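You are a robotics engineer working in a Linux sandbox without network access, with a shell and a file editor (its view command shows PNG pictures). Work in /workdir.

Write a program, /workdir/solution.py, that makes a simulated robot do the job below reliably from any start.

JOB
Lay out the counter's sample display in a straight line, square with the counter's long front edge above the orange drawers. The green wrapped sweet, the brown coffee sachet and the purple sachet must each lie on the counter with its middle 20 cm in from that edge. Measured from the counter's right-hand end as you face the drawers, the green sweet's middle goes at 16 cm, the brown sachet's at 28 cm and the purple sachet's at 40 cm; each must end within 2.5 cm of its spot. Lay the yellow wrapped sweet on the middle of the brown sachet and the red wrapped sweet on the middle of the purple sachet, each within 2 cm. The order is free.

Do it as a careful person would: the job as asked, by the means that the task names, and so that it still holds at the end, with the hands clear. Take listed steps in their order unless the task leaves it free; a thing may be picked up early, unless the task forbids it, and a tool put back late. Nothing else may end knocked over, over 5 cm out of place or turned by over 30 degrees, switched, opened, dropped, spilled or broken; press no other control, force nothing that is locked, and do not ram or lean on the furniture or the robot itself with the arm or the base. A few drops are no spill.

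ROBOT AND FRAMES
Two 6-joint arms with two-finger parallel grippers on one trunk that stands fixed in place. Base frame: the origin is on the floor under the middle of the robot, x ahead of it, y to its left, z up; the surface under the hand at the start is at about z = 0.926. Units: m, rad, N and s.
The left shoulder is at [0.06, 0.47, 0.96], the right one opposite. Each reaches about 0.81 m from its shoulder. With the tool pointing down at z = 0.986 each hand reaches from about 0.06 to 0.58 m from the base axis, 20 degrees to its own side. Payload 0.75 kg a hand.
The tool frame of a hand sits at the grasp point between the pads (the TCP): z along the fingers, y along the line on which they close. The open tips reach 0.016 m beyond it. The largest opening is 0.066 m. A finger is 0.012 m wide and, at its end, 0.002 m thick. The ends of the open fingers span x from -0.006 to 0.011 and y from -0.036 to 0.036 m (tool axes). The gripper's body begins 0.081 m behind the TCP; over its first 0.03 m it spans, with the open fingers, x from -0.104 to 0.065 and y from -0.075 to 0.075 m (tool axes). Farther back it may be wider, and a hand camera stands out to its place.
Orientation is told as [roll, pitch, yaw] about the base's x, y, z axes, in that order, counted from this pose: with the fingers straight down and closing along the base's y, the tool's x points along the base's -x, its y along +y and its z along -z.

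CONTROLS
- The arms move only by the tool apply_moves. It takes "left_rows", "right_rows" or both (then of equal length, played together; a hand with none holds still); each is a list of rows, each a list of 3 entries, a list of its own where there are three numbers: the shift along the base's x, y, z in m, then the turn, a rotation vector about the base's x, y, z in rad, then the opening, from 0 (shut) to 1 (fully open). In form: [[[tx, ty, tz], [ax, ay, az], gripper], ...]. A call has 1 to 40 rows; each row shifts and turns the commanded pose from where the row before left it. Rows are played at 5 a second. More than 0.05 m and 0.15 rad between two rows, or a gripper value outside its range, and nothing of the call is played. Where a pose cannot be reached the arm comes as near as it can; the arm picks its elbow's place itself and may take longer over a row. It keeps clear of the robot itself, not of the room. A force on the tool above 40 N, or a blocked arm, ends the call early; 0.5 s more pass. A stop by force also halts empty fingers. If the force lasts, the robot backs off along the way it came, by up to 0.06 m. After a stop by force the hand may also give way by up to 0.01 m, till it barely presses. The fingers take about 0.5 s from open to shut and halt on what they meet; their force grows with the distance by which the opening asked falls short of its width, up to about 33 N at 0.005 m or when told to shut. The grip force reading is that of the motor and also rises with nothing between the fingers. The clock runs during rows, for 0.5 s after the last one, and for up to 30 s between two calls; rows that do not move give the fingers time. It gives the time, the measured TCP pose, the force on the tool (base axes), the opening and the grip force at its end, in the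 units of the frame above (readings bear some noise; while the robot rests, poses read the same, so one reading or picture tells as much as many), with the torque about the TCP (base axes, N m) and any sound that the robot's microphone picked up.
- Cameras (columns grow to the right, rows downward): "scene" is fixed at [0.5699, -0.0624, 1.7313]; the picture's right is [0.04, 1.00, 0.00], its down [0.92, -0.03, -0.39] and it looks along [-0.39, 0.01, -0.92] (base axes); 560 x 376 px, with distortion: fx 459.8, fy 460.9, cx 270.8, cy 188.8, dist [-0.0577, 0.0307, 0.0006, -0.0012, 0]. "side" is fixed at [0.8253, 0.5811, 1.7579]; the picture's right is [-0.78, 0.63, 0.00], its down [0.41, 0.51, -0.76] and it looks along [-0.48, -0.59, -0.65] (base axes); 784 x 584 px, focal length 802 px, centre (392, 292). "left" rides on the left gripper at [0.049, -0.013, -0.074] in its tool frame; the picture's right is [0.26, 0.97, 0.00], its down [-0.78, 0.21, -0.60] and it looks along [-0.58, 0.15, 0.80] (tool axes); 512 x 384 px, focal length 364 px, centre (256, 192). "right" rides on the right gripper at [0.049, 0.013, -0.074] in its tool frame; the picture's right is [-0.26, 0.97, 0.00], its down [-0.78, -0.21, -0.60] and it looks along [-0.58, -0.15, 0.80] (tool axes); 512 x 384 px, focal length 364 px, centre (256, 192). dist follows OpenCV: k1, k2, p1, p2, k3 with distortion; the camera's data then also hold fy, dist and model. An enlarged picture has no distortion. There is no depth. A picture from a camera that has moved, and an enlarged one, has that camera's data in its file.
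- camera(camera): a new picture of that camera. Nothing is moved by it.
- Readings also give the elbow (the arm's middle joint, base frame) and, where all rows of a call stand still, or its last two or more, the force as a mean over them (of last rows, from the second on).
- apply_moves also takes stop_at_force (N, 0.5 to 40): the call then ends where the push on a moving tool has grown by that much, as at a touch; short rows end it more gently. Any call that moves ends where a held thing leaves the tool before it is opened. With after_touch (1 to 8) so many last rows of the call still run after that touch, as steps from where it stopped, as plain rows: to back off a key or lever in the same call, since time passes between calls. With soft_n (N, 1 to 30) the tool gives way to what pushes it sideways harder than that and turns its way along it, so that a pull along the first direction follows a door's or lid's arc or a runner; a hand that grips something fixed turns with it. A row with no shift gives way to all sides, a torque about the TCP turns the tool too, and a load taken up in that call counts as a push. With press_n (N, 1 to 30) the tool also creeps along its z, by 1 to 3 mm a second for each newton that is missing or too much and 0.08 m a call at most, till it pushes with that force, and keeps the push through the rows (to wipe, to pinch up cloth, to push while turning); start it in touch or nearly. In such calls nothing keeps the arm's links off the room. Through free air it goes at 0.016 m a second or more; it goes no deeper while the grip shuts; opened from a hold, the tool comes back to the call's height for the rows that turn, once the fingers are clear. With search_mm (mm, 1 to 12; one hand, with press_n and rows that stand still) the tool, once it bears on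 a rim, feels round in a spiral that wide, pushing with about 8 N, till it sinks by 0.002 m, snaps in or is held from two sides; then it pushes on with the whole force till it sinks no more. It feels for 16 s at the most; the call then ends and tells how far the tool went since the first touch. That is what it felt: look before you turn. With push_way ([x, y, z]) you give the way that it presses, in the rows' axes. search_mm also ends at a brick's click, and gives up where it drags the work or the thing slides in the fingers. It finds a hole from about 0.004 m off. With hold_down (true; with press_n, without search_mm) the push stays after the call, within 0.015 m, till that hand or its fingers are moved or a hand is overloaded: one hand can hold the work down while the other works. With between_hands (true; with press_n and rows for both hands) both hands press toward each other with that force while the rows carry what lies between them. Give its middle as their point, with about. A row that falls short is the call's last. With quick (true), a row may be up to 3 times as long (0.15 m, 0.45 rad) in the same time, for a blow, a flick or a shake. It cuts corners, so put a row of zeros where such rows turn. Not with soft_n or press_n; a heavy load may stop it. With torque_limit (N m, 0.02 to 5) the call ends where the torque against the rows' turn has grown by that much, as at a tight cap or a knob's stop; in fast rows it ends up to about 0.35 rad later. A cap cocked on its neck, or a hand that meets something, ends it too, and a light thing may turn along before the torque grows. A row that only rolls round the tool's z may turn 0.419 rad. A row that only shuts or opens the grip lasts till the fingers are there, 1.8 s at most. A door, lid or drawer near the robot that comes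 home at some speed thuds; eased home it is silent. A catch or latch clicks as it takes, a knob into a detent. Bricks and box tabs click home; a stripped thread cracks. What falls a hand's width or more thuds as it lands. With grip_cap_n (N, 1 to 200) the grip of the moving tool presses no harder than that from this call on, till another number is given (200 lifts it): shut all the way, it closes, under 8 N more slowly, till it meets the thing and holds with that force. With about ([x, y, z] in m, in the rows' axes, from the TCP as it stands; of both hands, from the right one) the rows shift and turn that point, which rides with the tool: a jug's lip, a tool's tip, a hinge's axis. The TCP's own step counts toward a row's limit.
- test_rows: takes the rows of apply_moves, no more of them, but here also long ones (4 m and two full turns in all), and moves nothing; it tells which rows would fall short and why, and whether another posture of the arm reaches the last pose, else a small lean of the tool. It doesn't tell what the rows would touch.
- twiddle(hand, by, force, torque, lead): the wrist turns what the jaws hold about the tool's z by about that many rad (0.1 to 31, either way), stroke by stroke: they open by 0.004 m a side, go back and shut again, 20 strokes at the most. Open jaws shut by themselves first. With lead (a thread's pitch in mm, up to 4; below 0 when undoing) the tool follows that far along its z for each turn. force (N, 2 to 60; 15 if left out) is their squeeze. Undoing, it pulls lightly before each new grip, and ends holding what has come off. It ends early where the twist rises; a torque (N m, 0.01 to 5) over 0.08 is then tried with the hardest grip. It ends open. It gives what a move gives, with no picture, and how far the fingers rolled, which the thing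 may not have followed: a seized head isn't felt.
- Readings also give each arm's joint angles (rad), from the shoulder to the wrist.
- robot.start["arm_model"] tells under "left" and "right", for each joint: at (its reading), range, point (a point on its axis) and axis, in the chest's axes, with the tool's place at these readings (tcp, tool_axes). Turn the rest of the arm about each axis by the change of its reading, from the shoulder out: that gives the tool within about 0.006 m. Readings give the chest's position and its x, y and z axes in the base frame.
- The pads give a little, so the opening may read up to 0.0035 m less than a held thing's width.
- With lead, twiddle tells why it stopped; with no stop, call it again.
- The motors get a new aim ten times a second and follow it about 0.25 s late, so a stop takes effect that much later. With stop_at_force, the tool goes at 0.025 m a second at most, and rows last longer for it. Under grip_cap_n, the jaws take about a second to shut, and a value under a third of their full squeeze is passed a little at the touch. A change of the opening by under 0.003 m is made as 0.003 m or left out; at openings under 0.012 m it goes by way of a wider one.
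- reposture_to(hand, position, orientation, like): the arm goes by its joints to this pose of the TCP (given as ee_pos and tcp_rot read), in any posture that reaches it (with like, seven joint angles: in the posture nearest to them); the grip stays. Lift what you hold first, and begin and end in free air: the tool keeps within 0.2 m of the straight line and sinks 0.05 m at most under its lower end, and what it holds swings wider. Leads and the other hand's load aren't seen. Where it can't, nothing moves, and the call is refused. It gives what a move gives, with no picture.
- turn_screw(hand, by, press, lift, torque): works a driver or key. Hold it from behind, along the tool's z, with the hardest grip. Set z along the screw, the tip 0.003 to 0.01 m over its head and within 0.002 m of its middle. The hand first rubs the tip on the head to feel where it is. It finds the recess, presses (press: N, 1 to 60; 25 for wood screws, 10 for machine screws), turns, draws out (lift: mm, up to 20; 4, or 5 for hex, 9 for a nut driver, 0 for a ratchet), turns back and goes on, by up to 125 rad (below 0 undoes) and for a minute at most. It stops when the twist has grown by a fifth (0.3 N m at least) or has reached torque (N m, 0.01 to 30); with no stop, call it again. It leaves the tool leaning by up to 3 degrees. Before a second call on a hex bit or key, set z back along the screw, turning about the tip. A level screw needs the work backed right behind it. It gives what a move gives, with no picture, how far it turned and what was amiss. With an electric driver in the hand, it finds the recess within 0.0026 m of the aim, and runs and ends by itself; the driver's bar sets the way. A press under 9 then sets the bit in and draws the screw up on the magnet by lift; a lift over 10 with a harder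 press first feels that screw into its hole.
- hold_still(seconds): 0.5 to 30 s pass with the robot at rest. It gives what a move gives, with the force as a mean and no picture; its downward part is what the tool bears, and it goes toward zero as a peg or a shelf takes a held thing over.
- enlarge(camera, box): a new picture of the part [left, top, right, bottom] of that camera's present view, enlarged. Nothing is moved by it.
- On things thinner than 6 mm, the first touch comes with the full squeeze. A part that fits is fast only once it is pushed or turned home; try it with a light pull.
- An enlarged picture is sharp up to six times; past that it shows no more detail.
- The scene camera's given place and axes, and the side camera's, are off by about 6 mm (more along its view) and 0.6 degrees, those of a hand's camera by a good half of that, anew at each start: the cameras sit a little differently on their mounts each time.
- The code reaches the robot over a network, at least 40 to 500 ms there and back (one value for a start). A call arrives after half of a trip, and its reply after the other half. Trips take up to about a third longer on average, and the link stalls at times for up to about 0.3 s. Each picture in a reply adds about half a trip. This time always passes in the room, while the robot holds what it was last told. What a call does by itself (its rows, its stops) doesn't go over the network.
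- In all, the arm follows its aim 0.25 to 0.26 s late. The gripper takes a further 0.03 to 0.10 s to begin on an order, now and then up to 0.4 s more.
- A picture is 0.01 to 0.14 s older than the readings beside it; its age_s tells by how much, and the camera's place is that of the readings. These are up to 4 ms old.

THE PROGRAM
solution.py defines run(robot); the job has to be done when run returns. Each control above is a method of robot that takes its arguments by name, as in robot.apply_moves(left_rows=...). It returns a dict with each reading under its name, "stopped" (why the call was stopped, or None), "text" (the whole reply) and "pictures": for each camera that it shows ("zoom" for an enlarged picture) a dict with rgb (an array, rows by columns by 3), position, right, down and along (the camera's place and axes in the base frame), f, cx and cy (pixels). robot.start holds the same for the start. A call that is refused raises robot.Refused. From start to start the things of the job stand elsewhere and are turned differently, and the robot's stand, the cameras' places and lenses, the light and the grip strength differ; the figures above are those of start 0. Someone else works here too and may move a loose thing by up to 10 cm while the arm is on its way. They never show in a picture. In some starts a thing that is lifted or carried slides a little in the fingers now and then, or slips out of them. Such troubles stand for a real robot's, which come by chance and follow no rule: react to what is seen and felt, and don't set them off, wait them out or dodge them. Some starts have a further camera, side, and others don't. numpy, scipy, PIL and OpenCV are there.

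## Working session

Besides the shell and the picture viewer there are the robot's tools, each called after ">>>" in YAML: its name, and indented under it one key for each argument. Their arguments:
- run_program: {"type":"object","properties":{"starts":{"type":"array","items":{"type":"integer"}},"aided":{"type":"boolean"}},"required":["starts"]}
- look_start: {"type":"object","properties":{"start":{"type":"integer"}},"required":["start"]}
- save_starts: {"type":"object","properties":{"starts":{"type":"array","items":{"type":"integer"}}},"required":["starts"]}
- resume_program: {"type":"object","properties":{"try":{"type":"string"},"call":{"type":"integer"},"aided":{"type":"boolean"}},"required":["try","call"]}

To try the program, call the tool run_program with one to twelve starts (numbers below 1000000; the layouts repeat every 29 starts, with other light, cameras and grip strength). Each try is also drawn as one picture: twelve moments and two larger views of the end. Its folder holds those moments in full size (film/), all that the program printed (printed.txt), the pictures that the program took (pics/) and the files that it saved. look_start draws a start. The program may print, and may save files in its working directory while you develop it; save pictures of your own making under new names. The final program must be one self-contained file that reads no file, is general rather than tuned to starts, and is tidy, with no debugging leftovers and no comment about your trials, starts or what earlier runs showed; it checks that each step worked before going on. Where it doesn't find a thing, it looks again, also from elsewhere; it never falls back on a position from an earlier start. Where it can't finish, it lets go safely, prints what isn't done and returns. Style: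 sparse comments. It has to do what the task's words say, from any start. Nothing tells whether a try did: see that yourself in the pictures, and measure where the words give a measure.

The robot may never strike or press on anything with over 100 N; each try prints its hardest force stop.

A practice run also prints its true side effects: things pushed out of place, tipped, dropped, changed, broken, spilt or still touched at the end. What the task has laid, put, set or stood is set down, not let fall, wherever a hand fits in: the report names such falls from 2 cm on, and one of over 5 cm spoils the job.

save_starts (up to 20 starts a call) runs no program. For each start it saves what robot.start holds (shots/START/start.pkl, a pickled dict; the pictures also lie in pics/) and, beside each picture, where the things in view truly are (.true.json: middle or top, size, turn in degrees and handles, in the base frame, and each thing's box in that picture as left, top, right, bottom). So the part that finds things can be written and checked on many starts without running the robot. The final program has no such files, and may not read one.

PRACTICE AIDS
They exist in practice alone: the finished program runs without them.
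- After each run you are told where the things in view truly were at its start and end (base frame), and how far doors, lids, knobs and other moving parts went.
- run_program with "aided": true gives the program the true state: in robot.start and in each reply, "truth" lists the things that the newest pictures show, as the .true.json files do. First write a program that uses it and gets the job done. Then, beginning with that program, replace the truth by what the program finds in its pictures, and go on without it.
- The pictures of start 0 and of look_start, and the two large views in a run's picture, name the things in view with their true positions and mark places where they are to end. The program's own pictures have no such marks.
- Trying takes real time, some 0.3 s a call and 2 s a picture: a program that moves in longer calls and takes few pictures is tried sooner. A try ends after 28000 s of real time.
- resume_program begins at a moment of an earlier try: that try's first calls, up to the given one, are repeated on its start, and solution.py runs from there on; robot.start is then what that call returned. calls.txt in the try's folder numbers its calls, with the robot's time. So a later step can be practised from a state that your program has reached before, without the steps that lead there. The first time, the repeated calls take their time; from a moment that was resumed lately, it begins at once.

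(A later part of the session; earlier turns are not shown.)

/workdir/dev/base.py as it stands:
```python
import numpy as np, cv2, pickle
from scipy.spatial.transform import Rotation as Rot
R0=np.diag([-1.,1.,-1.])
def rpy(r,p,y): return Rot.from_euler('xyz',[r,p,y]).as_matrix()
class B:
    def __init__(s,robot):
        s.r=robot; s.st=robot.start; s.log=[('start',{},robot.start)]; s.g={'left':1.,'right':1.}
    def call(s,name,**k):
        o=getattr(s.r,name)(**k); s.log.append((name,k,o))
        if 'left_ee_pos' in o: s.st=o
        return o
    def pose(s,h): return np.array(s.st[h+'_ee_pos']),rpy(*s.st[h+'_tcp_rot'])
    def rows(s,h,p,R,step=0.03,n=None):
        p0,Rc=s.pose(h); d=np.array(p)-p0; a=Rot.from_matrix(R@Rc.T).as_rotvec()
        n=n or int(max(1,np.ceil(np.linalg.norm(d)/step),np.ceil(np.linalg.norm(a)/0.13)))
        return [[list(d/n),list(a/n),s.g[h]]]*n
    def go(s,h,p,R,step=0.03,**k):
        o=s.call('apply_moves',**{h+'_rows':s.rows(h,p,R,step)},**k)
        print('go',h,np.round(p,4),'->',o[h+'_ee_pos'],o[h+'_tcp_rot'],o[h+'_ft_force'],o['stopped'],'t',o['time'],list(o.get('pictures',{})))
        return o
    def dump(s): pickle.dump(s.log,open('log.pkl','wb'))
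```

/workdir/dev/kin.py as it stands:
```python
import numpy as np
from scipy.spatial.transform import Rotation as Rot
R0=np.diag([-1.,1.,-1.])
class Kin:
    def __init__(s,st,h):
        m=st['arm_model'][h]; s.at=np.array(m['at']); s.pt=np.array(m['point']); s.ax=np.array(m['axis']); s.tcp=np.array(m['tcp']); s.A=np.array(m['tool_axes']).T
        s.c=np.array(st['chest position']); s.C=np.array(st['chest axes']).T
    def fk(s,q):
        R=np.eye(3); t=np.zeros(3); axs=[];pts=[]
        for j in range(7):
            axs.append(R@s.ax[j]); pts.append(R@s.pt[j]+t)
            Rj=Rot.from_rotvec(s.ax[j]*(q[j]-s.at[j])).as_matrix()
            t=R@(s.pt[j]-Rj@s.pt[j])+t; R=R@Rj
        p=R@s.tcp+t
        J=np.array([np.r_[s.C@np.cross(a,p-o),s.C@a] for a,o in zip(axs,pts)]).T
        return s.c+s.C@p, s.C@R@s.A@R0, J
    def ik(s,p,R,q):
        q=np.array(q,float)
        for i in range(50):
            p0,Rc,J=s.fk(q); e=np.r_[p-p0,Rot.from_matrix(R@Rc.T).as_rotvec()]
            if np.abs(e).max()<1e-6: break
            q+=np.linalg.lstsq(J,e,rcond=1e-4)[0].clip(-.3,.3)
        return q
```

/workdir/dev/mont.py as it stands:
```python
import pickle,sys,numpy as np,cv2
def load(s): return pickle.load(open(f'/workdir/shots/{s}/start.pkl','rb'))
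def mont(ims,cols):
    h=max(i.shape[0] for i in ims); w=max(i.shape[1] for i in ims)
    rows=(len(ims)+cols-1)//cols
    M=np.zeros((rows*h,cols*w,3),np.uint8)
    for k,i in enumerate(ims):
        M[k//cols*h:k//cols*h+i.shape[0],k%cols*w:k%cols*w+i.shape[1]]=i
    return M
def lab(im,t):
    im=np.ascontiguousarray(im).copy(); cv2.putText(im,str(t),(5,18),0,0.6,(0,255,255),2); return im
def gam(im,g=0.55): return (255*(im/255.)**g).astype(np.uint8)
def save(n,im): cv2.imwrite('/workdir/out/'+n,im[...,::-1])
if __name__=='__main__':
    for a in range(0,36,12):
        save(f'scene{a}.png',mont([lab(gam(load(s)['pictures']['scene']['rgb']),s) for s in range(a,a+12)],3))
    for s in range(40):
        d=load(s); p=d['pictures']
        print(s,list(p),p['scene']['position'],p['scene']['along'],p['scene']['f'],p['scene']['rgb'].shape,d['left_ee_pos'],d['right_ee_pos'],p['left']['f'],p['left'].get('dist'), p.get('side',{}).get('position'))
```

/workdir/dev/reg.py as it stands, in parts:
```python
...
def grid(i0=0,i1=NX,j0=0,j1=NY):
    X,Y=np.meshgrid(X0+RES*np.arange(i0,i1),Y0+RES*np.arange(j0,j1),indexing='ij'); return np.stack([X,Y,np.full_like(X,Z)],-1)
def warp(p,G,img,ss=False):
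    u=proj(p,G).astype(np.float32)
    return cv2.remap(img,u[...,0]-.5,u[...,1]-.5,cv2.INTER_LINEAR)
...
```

```bash
cd /workdir; cat > dev/dead.py <<'E'
import sys; sys.path.insert(0,'dev')
from kin import *; import pickle
import numpy as np,cv2
from scipy.optimize import least_squares
np.set_printoptions(precision=1,suppress=True,linewidth=200)
J6=[0,1,3,4,5,6]
for s in (1,2,7,4):
  L=pickle.load(open(f'runs/005_start{s}/log.pkl','rb'))
  for h in ('left','right'):
    st=L[0][2]; K=Kin(st,h)
    def errs(x):
        pc=np.array(st[h+'_ee_pos'])+x[:3]; Rc=Rot.from_rotvec(x[3:6]).as_matrix(); ql=np.array(st[h+'_joint angles']); E=[];D=[];Q=[]
        for n,k,o in L[1:54 if s==1 else 70]:
            if n=='apply_moves' and h+'_rows' in k:
                for r in k[h+'_rows']: pc=pc+r[0]; Rc=Rot.from_rotvec(r[1]).as_matrix()@Rc
                q=np.array(o[h+'_joint angles']); p,R,J=K.fk(q)
                e=np.linalg.lstsq(J,np.r_[pc-p,Rot.from_matrix(Rc@R.T).as_rotvec()],rcond=1e-5)[0]
                E.append(e[J6]);D.append((q-ql)[J6]);Q.append(q[J6]); ql=q
        return np.array(E),np.array(D),np.array(Q)
    def res(x):
        E,D,Q=errs(x); m=(np.abs(D)>0.003)&(np.abs(D)<0.25)
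        return np.r_[((E-x[6:12]*np.sign(D)-x[12:18])*m).ravel()*1000,x[3:6]*1000,x[:3]*200]
    f=least_squares(res,np.zeros(18),loss='soft_l1',x_scale=0.01)
    E,D,Q=errs(f.x)
    print(s,h,'off',f.x[:6]*1000,'delta',f.x[6:12]*1000,'bias',f.x[12:]*1000,'rms',np.sqrt((f.fun[:-6].reshape(-1,6)**2).mean(0)))
    if s==7 and h=='right':
        for e,d,q in zip(E,D,Q): print('   ',(d*1000).round().astype(int),(e*1000).round().astype(int),q[1:3].round(2))
E
python3 dev/dead.py
```

```text
1 left off [-9.9  1.3 11.  -0.5 -1.   0. ] delta [ 4.4 16.8  9.   3.6  4.8  1.1] bias [ 17.  -34.    7.9  -4.4   9.9  19.5] rms [1.6 4.8 6.7 2.2 3.5 2.1]
1 right off [ 2.6 -1.   5.8 -0.2 -0.6  0. ] delta [ 2.1 26.2 11.7  3.9  6.4  2.6] bias [ -1.7 -14.3 -17.2  -7.2   2.   -2. ] rms [0.7 4.4 7.  1.9 5.7 1.6]
2 left off [-2.2  2.5  9.9 -3.9 -2.9 -0. ] delta [1.5 5.8 7.2 1.3 3.8 3.1] bias [  2.1 -10.8  -5.9  -3.8   6.2   2. ] rms [0.8 2.5 2.9 2.5 2.9 1.4]
2 right off [-2.4  1.2  7.8  7.5 -6.7  0. ] delta [ 1.3 14.8  8.3  1.6  6.2  1.5] bias [  6.7 -15.4 -11.3  -0.2   4.3   8.4] rms [0.4 2.  3.9 1.1 3.9 2.6]
7 left off [-7.6 -0.9 10.6 -0.4  0.   0. ] delta [ 1.4 15.6  8.   0.7  0.3  0.7] bias [ 18.8 -24.   -2.9  -3.2   7.2  18.9] rms [0.9 5.3 5.9 1.8 6.2 2. ]
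7 right off [-1.6 -1.1 10.7  5.6 -7.7 -0. ] delta [ 1.8 14.5  9.9  2.4  3.5 -0. ] bias [ -3.9 -22.8 -11.2   1.   12.4  -1.4] rms [1.2 3.9 4.8 2.2 3.9 2.9]
    [-1040  -445   365    14    80 -1039] [-19 -11 -35   3  23 -14] [-0.4  1.8]
    [1391  606 -419  138 -450 -187] [  2  -4 -29   4  13  -3] [0.2 1.4]
    [  2  19 -34   5   3 -15] [  1  -8 -23   2  15   1] [0.2 1.3]
    [   2    2  133    2 -138  -14] [ -2 -12  -4   3   8  -2] [0.2 1.4]
    [ 0  0  9  2 -3  0] [-4 -9 -1  4  7 -6] [0.2 1.4]
    [ -2  19  77   3 -89 -19] [-5 -9  2  8  4 -7] [0.3 1.5]
    [-4  5  1 11 -2 -7] [ -1 -13   3   0   0   1] [0.3 1.5]
    [   0    2 -186  -20  218   38] [  2 -47 -22  -1  15   9] [0.3 1.4]
    [-275  -52  -42 -136  309 -253] [ -3 -47 -17  -5  14  -4] [0.2 1.3]
    [ -2 -14  17 -17 -16   0] [  3 -43  -6  -9  11  -1] [0.2 1.3]
    [  10   -4  159  -11 -150    5] [ -2 -36  -4   1   9  -1] [0.2 1.5]
    [ 0  0  4  4 -3  4] [ -6 -22 -14   4  12  -5] [0.2 1.5]
    [ -5  12  62   3 -89  -6] [-7 -6 -3  6  8 -4] [0.2 1.6]
    [-3 21  2  4 -4 -3] [-5 -9  0  4 11 -1] [0.2 1.6]
    [   0    2 -206    0  245    7] [  0 -33 -14   1  10  -2] [0.2 1.3]
    [ -68 -473  489   -4    1 3054] [ -6 -36   2  -1  13   4] [-0.2  1.8]
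    [ -7 -49  66   2 -64   9] [ -7 -39  10   0  -2  -1] [-0.3  1.9]
    [  -2   -3  149    0 -171   -2] [ -4 -25   7   2   2  -3] [-0.3  2. ]
    [ 0  5  3  0 -5 -2] [ -2 -10  -2   4  11  -6] [-0.3  2. ]
    [  3  35  66   3 -95  -8] [-4 -7  3  2  9  0] [-0.2  2.1]
    [ 0  5  4 -3 -1 10] [-5 -7  2  1  8 -2] [-0.2  2.1]
    [   2  -17 -190    0  244    2] [ -8 -34 -22   1  22  -6] [-0.3  1.9]
4 left off [-2.6  2.1 12.2  2.6 -1.9  0. ] delta [ 0.8 17.2 10.8  1.1  4.3  3.8] bias [  2.4 -16.5 -14.4  -6.4  14.1   4.1] rms [ 0.3 11.7  2.9  1.9  5.1  2.8]
4 right off [-2.6 -2.3  9.4  8.2 -6.   0. ] delta [ 2.3 16.  12.2  1.2  7.3  1.8] bias [  1.3 -25.1  -8.2   0.1  10.7   2.4] rms [0.4 2.7 3.3 1.6 4.  2.1]
```

```bash
cd /workdir; sed -e '/print(.go./d' dev/base.py > solution.py; cat >> solution.py <<'E'
def proj(p,P):
    q=(np.array(P)-p['position'])@np.array([p['right'],p['down'],p['along']]).T
    return q[...,:2]/q[...,2:]*p['f']+[p['cx'],p['cy']]
def run(robot):
    b=B(robot); I=np.eye(3)
    for h,s in (('right',-1),('left',1)):
        b.go(h,[0.3,0.55*s,1.14],I,step=0.04)
        b.go(h,[0.10,0.76*s,1.14],rpy(0,0,s*1.9),step=0.04)
        b.call('camera',camera=h)
    o=b.call('camera',camera='scene'); p=o['pictures']['scene']
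    for c in [(0.38,-0.34),(0.38,-0.1),(0.38,0.14),(0.38,0.38)]:
        u=proj(p,[[c[0]+a,c[1]+d,0.926] for a in(-.2,.2) for d in(-.13,.13)])
        box=np.r_[u.min(0),u.max(0)].clip(0,[560,376,560,376])
        try: b.call('enlarge',camera='scene',box=[int(v) for v in box])
        except Exception as e: print('refused',e)
    b.dump()
E
```

```text
(no output)
```

>>> run_program:
  starts: [0,3,5,6,8,9,10,11,12,13,14,21]

```text
start 0: the program ran to its end; ended at 19 s after 11 calls; force stops 0; side effects: none; picture: runs/006_start0/film.png
truly, at the start (base frame, m): coffee sachet middle [0.451, 0.072, 0.93], turned -90.0 degrees; ube powder sachet middle [0.285, 0.128, 0.93], turned -90.0 degrees; wrapped polvoron middle [0.278, 0.025, 0.932], turned -90.0 degrees; wrapped polvoron middle [0.298, -0.082, 0.932], turned -90.0 degrees; wrapped polvoron middle [0.352, -0.188, 0.932], turned -90.0 degrees; calamansi middle [0.577, -0.116, 0.943], turned -137.0 degrees; calamansi middle [0.583, -0.075, 0.943], turned 57.0 degrees; calamansi middle [0.576, -0.015, 0.943], turned -75.0 degrees; calamansi middle [0.594, 0.017, 0.943], turned 105.0 degrees; calamansi middle [0.598, -0.041, 0.943], turned -124.0 degrees; calamansi middle [0.606, 0.048, 0.943], turned 157.0 degrees; calamansi middle [0.616, -0.079, 0.943], turned -139.0 degrees; juice dish middle [0.59, 0.27, 0.937], turned -90.0 degrees; calamansi middle [0.613, -0.012, 0.943], turned -169.0 degrees; calamansi middle [0.633, 0.071, 0.943], turned 60.0 degrees; calamansi middle [0.631, -0.109, 0.943], turned -4.0 degrees
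truly, at the end (base frame, m): coffee sachet middle [0.451, 0.072, 0.93], turned -90.0 degrees; ube powder sachet middle [0.285, 0.128, 0.93], turned -90.0 degrees; wrapped polvoron middle [0.278, 0.025, 0.932], turned -90.0 degrees; wrapped polvoron middle [0.298, -0.082, 0.932], turned -90.0 degrees; wrapped polvoron middle [0.352, -0.188, 0.932], turned -90.0 degrees

start 3: the program ran to its end; ended at 12 s after 11 calls; force stops 0; side effects: none; picture: runs/006_start3/film.png
truly, at the start (base frame, m): coffee sachet middle [0.43, 0.129, 0.93], turned -90.0 degrees; halo-halo counter top [0.58, 0.7, 0.926], turned -90.0 degrees; ube powder sachet middle [0.321, 0.175, 0.93], turned -90.0 degrees; wrapped polvoron middle [0.274, 0.014, 0.932], turned -90.0 degrees; wrapped polvoron middle [0.27, -0.171, 0.932], turned -90.0 degrees; wrapped polvoron middle [0.317, -0.3, 0.932], turned -90.0 degrees; halo-halo glass middle [0.58, 0.65, 0.992], turned -90.0 degrees; halo-halo glass middle [0.61, 0.75, 0.992], turned -90.0 degrees; calamansi middle [0.577, -0.116, 0.943], turned -137.0 degrees; calamansi middle [0.583, -0.075, 0.943], turned 57.0 degrees; calamansi middle [0.576, -0.015, 0.943], turned -75.0 degrees; ice cube middle [0.61, 0.497, 0.953], turned -90.0 degrees; calamansi middle [0.598, -0.041, 0.943], turned -124.0 degrees; calamansi middle [0.616, -0.079, 0.943], turned -139.0 degrees; calamansi middle [0.631, -0.109, 0.943], turned -4.0 degrees; ice bowl middle [0.61, 0.48, 0.955], turned -90.0 degrees
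truly, at the end (base frame, m): coffee sachet middle [0.43, 0.129, 0.93], turned -90.0 degrees; halo-halo counter top [0.58, 0.7, 0.926], turned -90.0 degrees; ube powder sachet middle [0.321, 0.175, 0.93], turned -90.0 degrees; wrapped polvoron middle [0.274, 0.014, 0.932], turned -90.0 degrees; wrapped polvoron middle [0.27, -0.171, 0.932], turned -90.0 degrees; wrapped polvoron middle [0.317, -0.3, 0.932], turned -90.0 degrees

start 5: the program ran to its end; ended at 17 s after 11 calls; force stops 0; side effects: none; picture: runs/006_start5/film.png
truly, at the start (base frame, m): coffee sachet middle [0.337, 0.071, 0.93], turned -90.0 degrees; ube powder sachet middle [0.321, 0.259, 0.93], turned -90.0 degrees; wrapped polvoron middle [0.369, -0.036, 0.932], turned -90.0 degrees; wrapped polvoron middle [0.312, -0.05, 0.932], turned -90.0 degrees; wrapped polvoron middle [0.383, -0.165, 0.932], turned -90.0 degrees; calamansi middle [0.627, -0.066, 0.943], turned -137.0 degrees; calamansi middle [0.626, 0.035, 0.943], turned -75.0 degrees; calamansi middle [0.633, -0.025, 0.943], turned 57.0 degrees; calamansi middle [0.645, 0.067, 0.943], turned 105.0 degrees; calamansi middle [0.656, 0.098, 0.943], turned 157.0 degrees; calamansi middle [0.648, 0.009, 0.943], turned -124.0 degrees; calamansi middle [0.663, 0.038, 0.943], turned -169.0 degrees; calamansi middle [0.666, -0.029, 0.943], turned -139.0 degrees; calamansi middle [0.681, -0.059, 0.943], turned -4.0 degrees; calamansi middle [0.681, 0.068, 0.943], turned -125.0 degrees; calamansi middle [0.683, 0.121, 0.943], turned 60.0 degrees
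truly, at the end (base frame, m): coffee sachet middle [0.337, 0.071, 0.93], turned -90.0 degrees; ube powder sachet middle [0.321, 0.259, 0.93], turned -90.0 degrees; wrapped polvoron middle [0.369, -0.036, 0.932], turned -90.0 degrees; wrapped polvoron middle [0.312, -0.05, 0.932], turned -90.0 degrees; wrapped polvoron middle [0.383, -0.165, 0.932], turned -90.0 degrees

start 6: the program ran to its end; ended at 20 s after 11 calls; force stops 0; side effects: none; picture: runs/006_start6/film.png
truly, at the start (base frame, m): coffee sachet middle [0.401, 0.068, 0.93], turned -90.0 degrees; ube powder sachet middle [0.35, 0.223, 0.93], turned -90.0 degrees; wrapped polvoron middle [0.257, -0.104, 0.932], turned -90.0 degrees; wrapped polvoron middle [0.272, -0.231, 0.932], turned -90.0 degrees; wrapped polvoron middle [0.423, -0.275, 0.932], turned -90.0 degrees; calamansi middle [0.577, -0.116, 0.943], turned -137.0 degrees; calamansi middle [0.583, -0.075, 0.943], turned 57.0 degrees; calamansi middle [0.576, -0.015, 0.943], turned -75.0 degrees; calamansi middle [0.598, -0.041, 0.943], turned -124.0 degrees; calamansi middle [0.616, -0.079, 0.943], turned -139.0 degrees; calamansi middle [0.594, 0.017, 0.943], turned 105.0 degrees; calamansi middle [0.631, -0.109, 0.943], turned -4.0 degrees; calamansi middle [0.606, 0.048, 0.943], turned 157.0 degrees; calamansi middle [0.613, -0.011, 0.943], turned -169.0 degrees; calamansi middle [0.631, -0.049, 0.943], turned -59.0 degrees; calamansi middle [0.633, 0.071, 0.943], turned 60.0 degrees
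truly, at the end (base frame, m): coffee sachet middle [0.401, 0.068, 0.93], turned -90.0 degrees; ube powder sachet middle [0.35, 0.223, 0.93], turned -90.0 degrees; wrapped polvoron middle [0.257, -0.104, 0.932], turned -90.0 degrees; wrapped polvoron middle [0.272, -0.231, 0.932], turned -90.0 degrees; wrapped polvoron middle [0.423, -0.275, 0.932], turned -90.0 degrees

start 8: the program ran to its end; ended at 13 s after 11 calls; force stops 0; side effects: none; picture: runs/006_start8/film.png
truly, at the start (base frame, m): coffee sachet middle [0.361, 0.246, 0.93], turned -90.0 degrees; ube powder sachet middle [0.416, 0.35, 0.93], turned -90.0 degrees; wrapped polvoron middle [0.33, 0.022, 0.932], turned -90.0 degrees; wrapped polvoron middle [0.363, -0.101, 0.932], turned -90.0 degrees; wrapped polvoron middle [0.344, -0.207, 0.932], turned -90.0 degrees; calamansi middle [0.577, -0.016, 0.943], turned -137.0 degrees; calamansi middle [0.576, 0.085, 0.943], turned -75.0 degrees; calamansi middle [0.594, 0.117, 0.943], turned 105.0 degrees; calamansi middle [0.583, 0.025, 0.943], turned 57.0 degrees; calamansi middle [0.606, 0.148, 0.943], turned 157.0 degrees; calamansi middle [0.598, 0.059, 0.943], turned -124.0 degrees; calamansi middle [0.613, 0.089, 0.943], turned -169.0 degrees; calamansi middle [0.633, 0.171, 0.943], turned 60.0 degrees; calamansi middle [0.616, 0.021, 0.943], turned -139.0 degrees; calamansi middle [0.631, 0.118, 0.943], turned -125.0 degrees; juice dish middle [0.59, 0.37, 0.937], turned -90.0 degrees
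truly, at the end (base frame, m): coffee sachet middle [0.361, 0.246, 0.93], turned -90.0 degrees; ube powder sachet middle [0.416, 0.35, 0.93], turned -90.0 degrees; wrapped polvoron middle [0.33, 0.022, 0.932], turned -90.0 degrees; wrapped polvoron middle [0.363, -0.101, 0.932], turned -90.0 degrees; wrapped polvoron middle [0.344, -0.207, 0.932], turned -90.0 degrees

start 9: the program ran to its end; ended at 12 s after 11 calls; force stops 0; side effects: none; picture: runs/006_start9/film.png
truly, at the start (base frame, m): coffee sachet middle [0.426, 0.048, 0.93], turned -90.0 degrees; halo-halo counter top [0.58, 0.7, 0.926], turned -90.0 degrees; ube powder sachet middle [0.268, 0.195, 0.93], turned -90.0 degrees; wrapped polvoron middle [0.264, -0.029, 0.932], turned -90.0 degrees; wrapped polvoron middle [0.328, -0.075, 0.932], turned -90.0 degrees; wrapped polvoron middle [0.475, -0.286, 0.932], turned -90.0 degrees; halo-halo glass middle [0.58, 0.65, 0.992], turned -90.0 degrees; halo-halo glass middle [0.61, 0.75, 0.992], turned -90.0 degrees; calamansi middle [0.577, -0.116, 0.943], turned -137.0 degrees; calamansi middle [0.583, -0.075, 0.943], turned 57.0 degrees; calamansi middle [0.576, -0.015, 0.943], turned -75.0 degrees; calamansi middle [0.598, -0.041, 0.943], turned -124.0 degrees; calamansi middle [0.616, -0.079, 0.943], turned -139.0 degrees; ice cube middle [0.61, 0.497, 0.953], turned -90.0 degrees; calamansi middle [0.631, -0.109, 0.943], turned -4.0 degrees; ice bowl middle [0.61, 0.48, 0.955], turned -90.0 degrees
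truly, at the end (base frame, m): coffee sachet middle [0.426, 0.048, 0.93], turned -90.0 degrees; halo-halo counter top [0.58, 0.7, 0.926], turned -90.0 degrees; ube powder sachet middle [0.268, 0.195, 0.93], turned -90.0 degrees; wrapped polvoron middle [0.264, -0.029, 0.932], turned -90.0 degrees; wrapped polvoron middle [0.328, -0.075, 0.932], turned -90.0 degrees; wrapped polvoron middle [0.475, -0.286, 0.932], turned -90.0 degrees

start 10: the program ran to its end; ended at 16 s after 11 calls; force stops 0; side effects: none; picture: runs/006_start10/film.png
truly, at the start (base frame, m): coffee sachet middle [0.339, 0.106, 0.93], turned -90.0 degrees; ube powder sachet middle [0.353, 0.181, 0.93], turned -90.0 degrees; wrapped polvoron middle [0.323, -0.018, 0.932], turned -90.0 degrees; wrapped polvoron middle [0.271, -0.088, 0.932], turned -90.0 degrees; wrapped polvoron middle [0.337, -0.113, 0.932], turned -90.0 degrees; calamansi middle [0.577, -0.066, 0.943], turned -137.0 degrees; calamansi middle [0.583, -0.025, 0.943], turned 57.0 degrees; calamansi middle [0.576, 0.035, 0.943], turned -75.0 degrees; calamansi middle [0.595, 0.067, 0.943], turned 105.0 degrees; calamansi middle [0.598, 0.009, 0.943], turned -124.0 degrees; calamansi middle [0.606, 0.098, 0.943], turned 157.0 degrees; calamansi middle [0.616, -0.029, 0.943], turned -139.0 degrees; calamansi middle [0.613, 0.038, 0.943], turned -169.0 degrees; calamansi middle [0.631, -0.059, 0.943], turned -4.0 degrees; calamansi middle [0.633, 0.121, 0.943], turned 60.0 degrees; calamansi middle [0.631, 0.001, 0.943], turned -59.0 degrees
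truly, at the end (base frame, m): coffee sachet middle [0.339, 0.106, 0.93], turned -90.0 degrees; ube powder sachet middle [0.353, 0.181, 0.93], turned -90.0 degrees; wrapped polvoron middle [0.323, -0.018, 0.932], turned -90.0 degrees; wrapped polvoron middle [0.271, -0.088, 0.932], turned -90.0 degrees; wrapped polvoron middle [0.337, -0.113, 0.932], turned -90.0 degrees

start 11: the program ran to its end; ended at 13 s after 11 calls; force stops 0; side effects: none; picture: runs/006_start11/film.png
truly, at the start (base frame, m): coffee sachet middle [0.415, 0.052, 0.93], turned -90.0 degrees; ube powder sachet middle [0.453, 0.221, 0.93], turned -90.0 degrees; wrapped polvoron middle [0.349, -0.038, 0.932], turned -90.0 degrees; wrapped polvoron middle [0.39, -0.14, 0.932], turned -90.0 degrees; wrapped polvoron middle [0.489, -0.218, 0.932], turned -90.0 degrees; calamansi middle [0.627, -0.066, 0.943], turned -137.0 degrees; calamansi middle [0.633, -0.025, 0.943], turned 57.0 degrees; calamansi middle [0.626, 0.035, 0.943], turned -75.0 degrees; calamansi middle [0.645, 0.067, 0.943], turned 105.0 degrees; calamansi middle [0.648, 0.009, 0.943], turned -124.0 degrees; calamansi middle [0.666, -0.029, 0.943], turned -139.0 degrees; calamansi middle [0.656, 0.098, 0.943], turned 157.0 degrees; calamansi middle [0.681, -0.059, 0.943], turned -4.0 degrees; calamansi middle [0.663, 0.038, 0.943], turned -169.0 degrees; calamansi middle [0.681, 0.001, 0.943], turned -59.0 degrees; calamansi middle [0.681, 0.068, 0.943], turned -125.0 degrees
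truly, at the end (base frame, m): coffee sachet middle [0.415, 0.052, 0.93], turned -90.0 degrees; ube powder sachet middle [0.453, 0.221, 0.93], turned -90.0 degrees; wrapped polvoron middle [0.349, -0.038, 0.932], turned -90.0 degrees; wrapped polvoron middle [0.39, -0.14, 0.932], turned -90.0 degrees; wrapped polvoron middle [0.489, -0.218, 0.932], turned -90.0 degrees

start 12: the program ran to its end; ended at 14 s after 11 calls; force stops 0; side effects: none; picture: runs/006_start12/film.png
truly, at the start (base frame, m): coffee sachet middle [0.349, 0.0, 0.93], turned -90.0 degrees; ube powder sachet middle [0.393, 0.122, 0.93], turned -90.0 degrees; wrapped polvoron middle [0.361, -0.178, 0.932], turned -90.0 degrees; wrapped polvoron middle [0.279, -0.166, 0.932], turned -90.0 degrees; wrapped polvoron middle [0.469, -0.301, 0.932], turned -90.0 degrees; calamansi middle [0.577, -0.116, 0.943], turned -137.0 degrees; calamansi middle [0.583, -0.075, 0.943], turned 57.0 degrees; calamansi middle [0.631, -0.109, 0.943], turned -4.0 degrees; calamansi middle [0.616, -0.079, 0.943], turned -139.0 degrees; calamansi middle [0.598, -0.041, 0.943], turned -124.0 degrees; calamansi middle [0.576, -0.015, 0.943], turned -75.0 degrees; mango middle [0.67, -0.26, 0.952], turned -10.0 degrees; calamansi middle [0.594, 0.017, 0.943], turned 105.0 degrees; calamansi middle [0.664, -0.124, 0.943], turned 139.0 degrees; calamansi middle [0.606, 0.048, 0.943], turned 157.0 degrees; calamansi middle [0.631, -0.049, 0.943], turned -59.0 degrees
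truly, at the end (base frame, m): coffee sachet middle [0.349, 0.0, 0.93], turned -90.0 degrees; ube powder sachet middle [0.393, 0.122, 0.93], turned -90.0 degrees; wrapped polvoron middle [0.361, -0.178, 0.932], turned -90.0 degrees; wrapped polvoron middle [0.279, -0.166, 0.932], turned -90.0 degrees; wrapped polvoron middle [0.469, -0.301, 0.932], turned -90.0 degrees

start 13: the program ran to its end; ended at 13 s after 11 calls; force stops 0; side effects: none; picture: runs/006_start13/film.png
truly, at the start (base frame, m): coffee sachet middle [0.476, 0.107, 0.93], turned -90.0 degrees; halo-halo counter top [0.63, 0.7, 0.926], turned -90.0 degrees; ube powder sachet middle [0.374, 0.278, 0.93], turned -90.0 degrees; wrapped polvoron middle [0.417, -0.172, 0.932], turned -90.0 degrees; wrapped polvoron middle [0.322, -0.07, 0.932], turned -90.0 degrees; wrapped polvoron middle [0.374, -0.185, 0.932], turned -90.0 degrees; halo-halo glass middle [0.63, 0.65, 0.992], turned -90.0 degrees; halo-halo glass middle [0.66, 0.75, 0.992], turned -90.0 degrees; calamansi middle [0.627, -0.116, 0.943], turned -137.0 degrees; calamansi middle [0.633, -0.075, 0.943], turned 57.0 degrees; calamansi middle [0.626, -0.015, 0.943], turned -75.0 degrees; sago tub middle [0.65, 0.92, 0.963], turned -90.0 degrees; calamansi middle [0.648, -0.041, 0.943], turned -124.0 degrees; ice bowl middle [0.66, 0.48, 0.955], turned -90.0 degrees; calamansi middle [0.666, -0.079, 0.943], turned -139.0 degrees; calamansi middle [0.644, 0.017, 0.943], turned 105.0 degrees
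truly, at the end (base frame, m): coffee sachet middle [0.476, 0.107, 0.93], turned -90.0 degrees; ube powder sachet middle [0.374, 0.278, 0.93], turned -90.0 degrees; wrapped polvoron middle [0.417, -0.172, 0.932], turned -90.0 degrees; wrapped polvoron middle [0.322, -0.07, 0.932], turned -90.0 degrees; wrapped polvoron middle [0.374, -0.185, 0.932], turned -90.0 degrees

start 14: the program ran to its end; ended at 15 s after 11 calls; force stops 0; side effects: none; picture: runs/006_start14/film.png
truly, at the start (base frame, m): coffee sachet middle [0.284, 0.118, 0.93], turned -90.0 degrees; ube powder sachet middle [0.433, 0.241, 0.93], turned -90.0 degrees; wrapped polvoron middle [0.303, -0.141, 0.932], turned -90.0 degrees; wrapped polvoron middle [0.261, -0.051, 0.932], turned -90.0 degrees; wrapped polvoron middle [0.326, -0.253, 0.932], turned -90.0 degrees; calamansi middle [0.577, -0.116, 0.943], turned -137.0 degrees; calamansi middle [0.576, -0.015, 0.943], turned -75.0 degrees; calamansi middle [0.594, 0.017, 0.943], turned 105.0 degrees; calamansi middle [0.583, -0.075, 0.943], turned 57.0 degrees; calamansi middle [0.606, 0.048, 0.943], turned 157.0 degrees; calamansi middle [0.598, -0.041, 0.943], turned -124.0 degrees; calamansi middle [0.613, -0.011, 0.943], turned -169.0 degrees; calamansi middle [0.616, -0.079, 0.943], turned -139.0 degrees; calamansi middle [0.633, 0.071, 0.943], turned 60.0 degrees; calamansi middle [0.631, 0.018, 0.943], turned -125.0 degrees; calamansi middle [0.631, -0.109, 0.943], turned -4.0 degrees
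truly, at the end (base frame, m): coffee sachet middle [0.284, 0.118, 0.93], turned -90.0 degrees; ube powder sachet middle [0.433, 0.241, 0.93], turned -90.0 degrees; wrapped polvoron middle [0.303, -0.141, 0.932], turned -90.0 degrees; wrapped polvoron middle [0.261, -0.051, 0.932], turned -90.0 degrees; wrapped polvoron middle [0.326, -0.253, 0.932], turned -90.0 degrees

start 21: the program ran to its end; ended at 15 s after 11 calls; force stops 0; side effects: none; picture: runs/006_start21/film.png
truly, at the start (base frame, m): coffee sachet middle [0.439, 0.018, 0.93], turned -90.0 degrees; ube powder sachet middle [0.326, 0.161, 0.93], turned -90.0 degrees; wrapped polvoron middle [0.307, -0.126, 0.932], turned -90.0 degrees; wrapped polvoron middle [0.345, -0.087, 0.932], turned -90.0 degrees; wrapped polvoron middle [0.303, -0.331, 0.932], turned -90.0 degrees; calamansi middle [0.627, -0.166, 0.943], turned -137.0 degrees; calamansi middle [0.633, -0.125, 0.943], turned 57.0 degrees; calamansi middle [0.626, -0.065, 0.943], turned -75.0 degrees; calamansi middle [0.648, -0.091, 0.943], turned -124.0 degrees; calamansi middle [0.644, -0.033, 0.943], turned 105.0 degrees; calamansi middle [0.666, -0.129, 0.943], turned -139.0 degrees; calamansi middle [0.656, -0.002, 0.943], turned 157.0 degrees; juice dish middle [0.64, 0.22, 0.937], turned -90.0 degrees; calamansi middle [0.681, -0.159, 0.943], turned -4.0 degrees; calamansi middle [0.663, -0.061, 0.943], turned -169.0 degrees; calamansi middle [0.681, -0.099, 0.943], turned -59.0 degrees
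truly, at the end (base frame, m): coffee sachet middle [0.439, 0.018, 0.93], turned -90.0 degrees; ube powder sachet middle [0.326, 0.161, 0.93], turned -90.0 degrees; wrapped polvoron middle [0.307, -0.126, 0.932], turned -90.0 degrees; wrapped polvoron middle [0.345, -0.087, 0.932], turned -90.0 degrees; wrapped polvoron middle [0.303, -0.331, 0.932], turned -90.0 degrees
```

```bash
cd /workdir; cat > dev/mos.py <<'E'
from reg import *
def mosaic(zooms):
    G=grid(); S=np.zeros((NX,NY,3),np.float32); W=np.zeros((NX,NY),np.float32)
    for p in zooms:
        im=warp(p,G,p['rgb'].astype(np.float32)); ins=warp(p,G,np.ones(p['rgb'].shape[:2],np.float32))>.99
        new=ins&(W==0); S[new]=im[new]; W+=ins
    return S.astype(np.uint8)
if __name__=='__main__':
    ims=[];F=[]
    for s in [0, 3, 5, 6, 8, 9, 10, 11, 12, 13, 14, 21]:
        L=pickle.load(open(f'runs/006_start{s}/log.pkl','rb'))
        Zs=[o['pictures']['zoom'] for n,k,o in L if n=='enlarge']
        ims.append(lab(cv2.resize(gam(mosaic(Zs),0.7)[20:520,50:1000],None,fx=.6,fy=.6,interpolation=cv2.INTER_AREA),f"{s} {Zs[0]['f']:.0f}"))
        F+=[lab(cv2.resize(o['pictures'][k['camera']]['rgb'],None,fx=.5,fy=.5),s) for n,k,o in L if n=='camera' and k['camera']!='scene']
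    save('a.png',mont(ims,3)); save('b.png',mont(F[:12],6))
E
PYTHONPATH=dev python3 dev/mos.py
```

```text
Traceback (most recent call last):
  File "/workdir/dev/mos.py", line 1, in <module>
    from reg import *
  File "/workdir/dev/reg.py", line 2, in <module>
    from mont import *
  File "/workdir/dev/mont.py", line 1, in <module>
    import pickle,sys,numpy as np,cv2
ModuleNotFoundError: No module named 'cv2'
```

View /workdir/out/a.png

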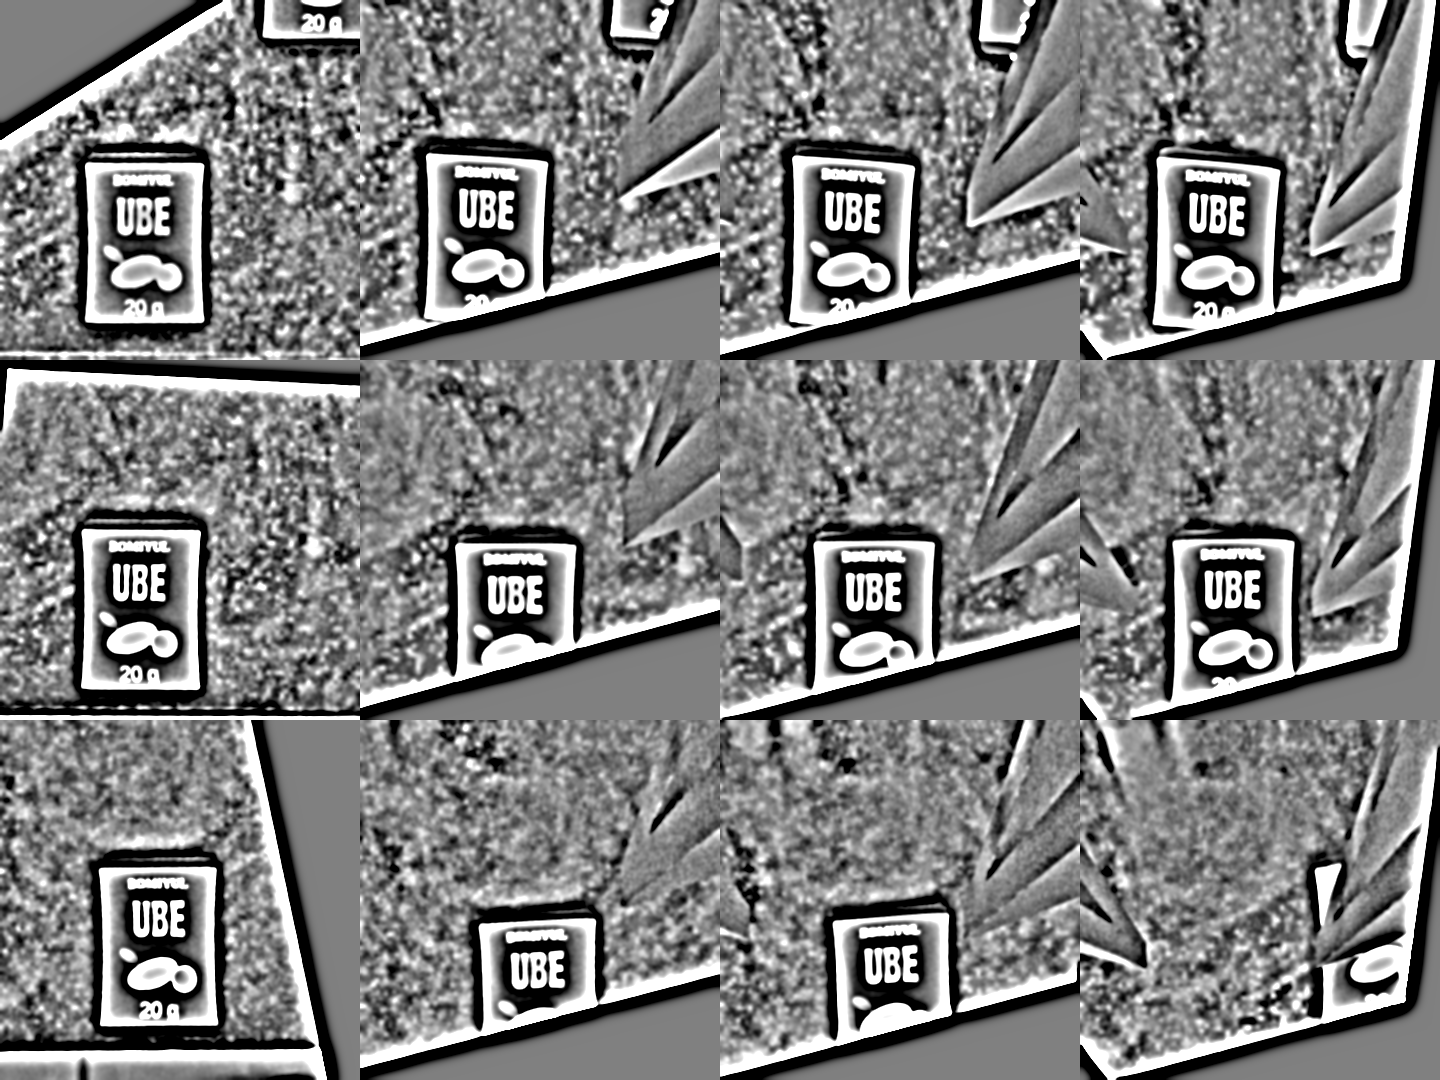

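View /workdir/out/b.png

```text
The path /workdir/out/b.png does not exist. Please provide a valid path.
```

```bash
cd /workdir; python3 dev/mos.py && ls out
```

```text
a.png
b.png
h1.png
h7.png
left0.png
right0.png
scene0.png
scene12.png
scene24.png
```

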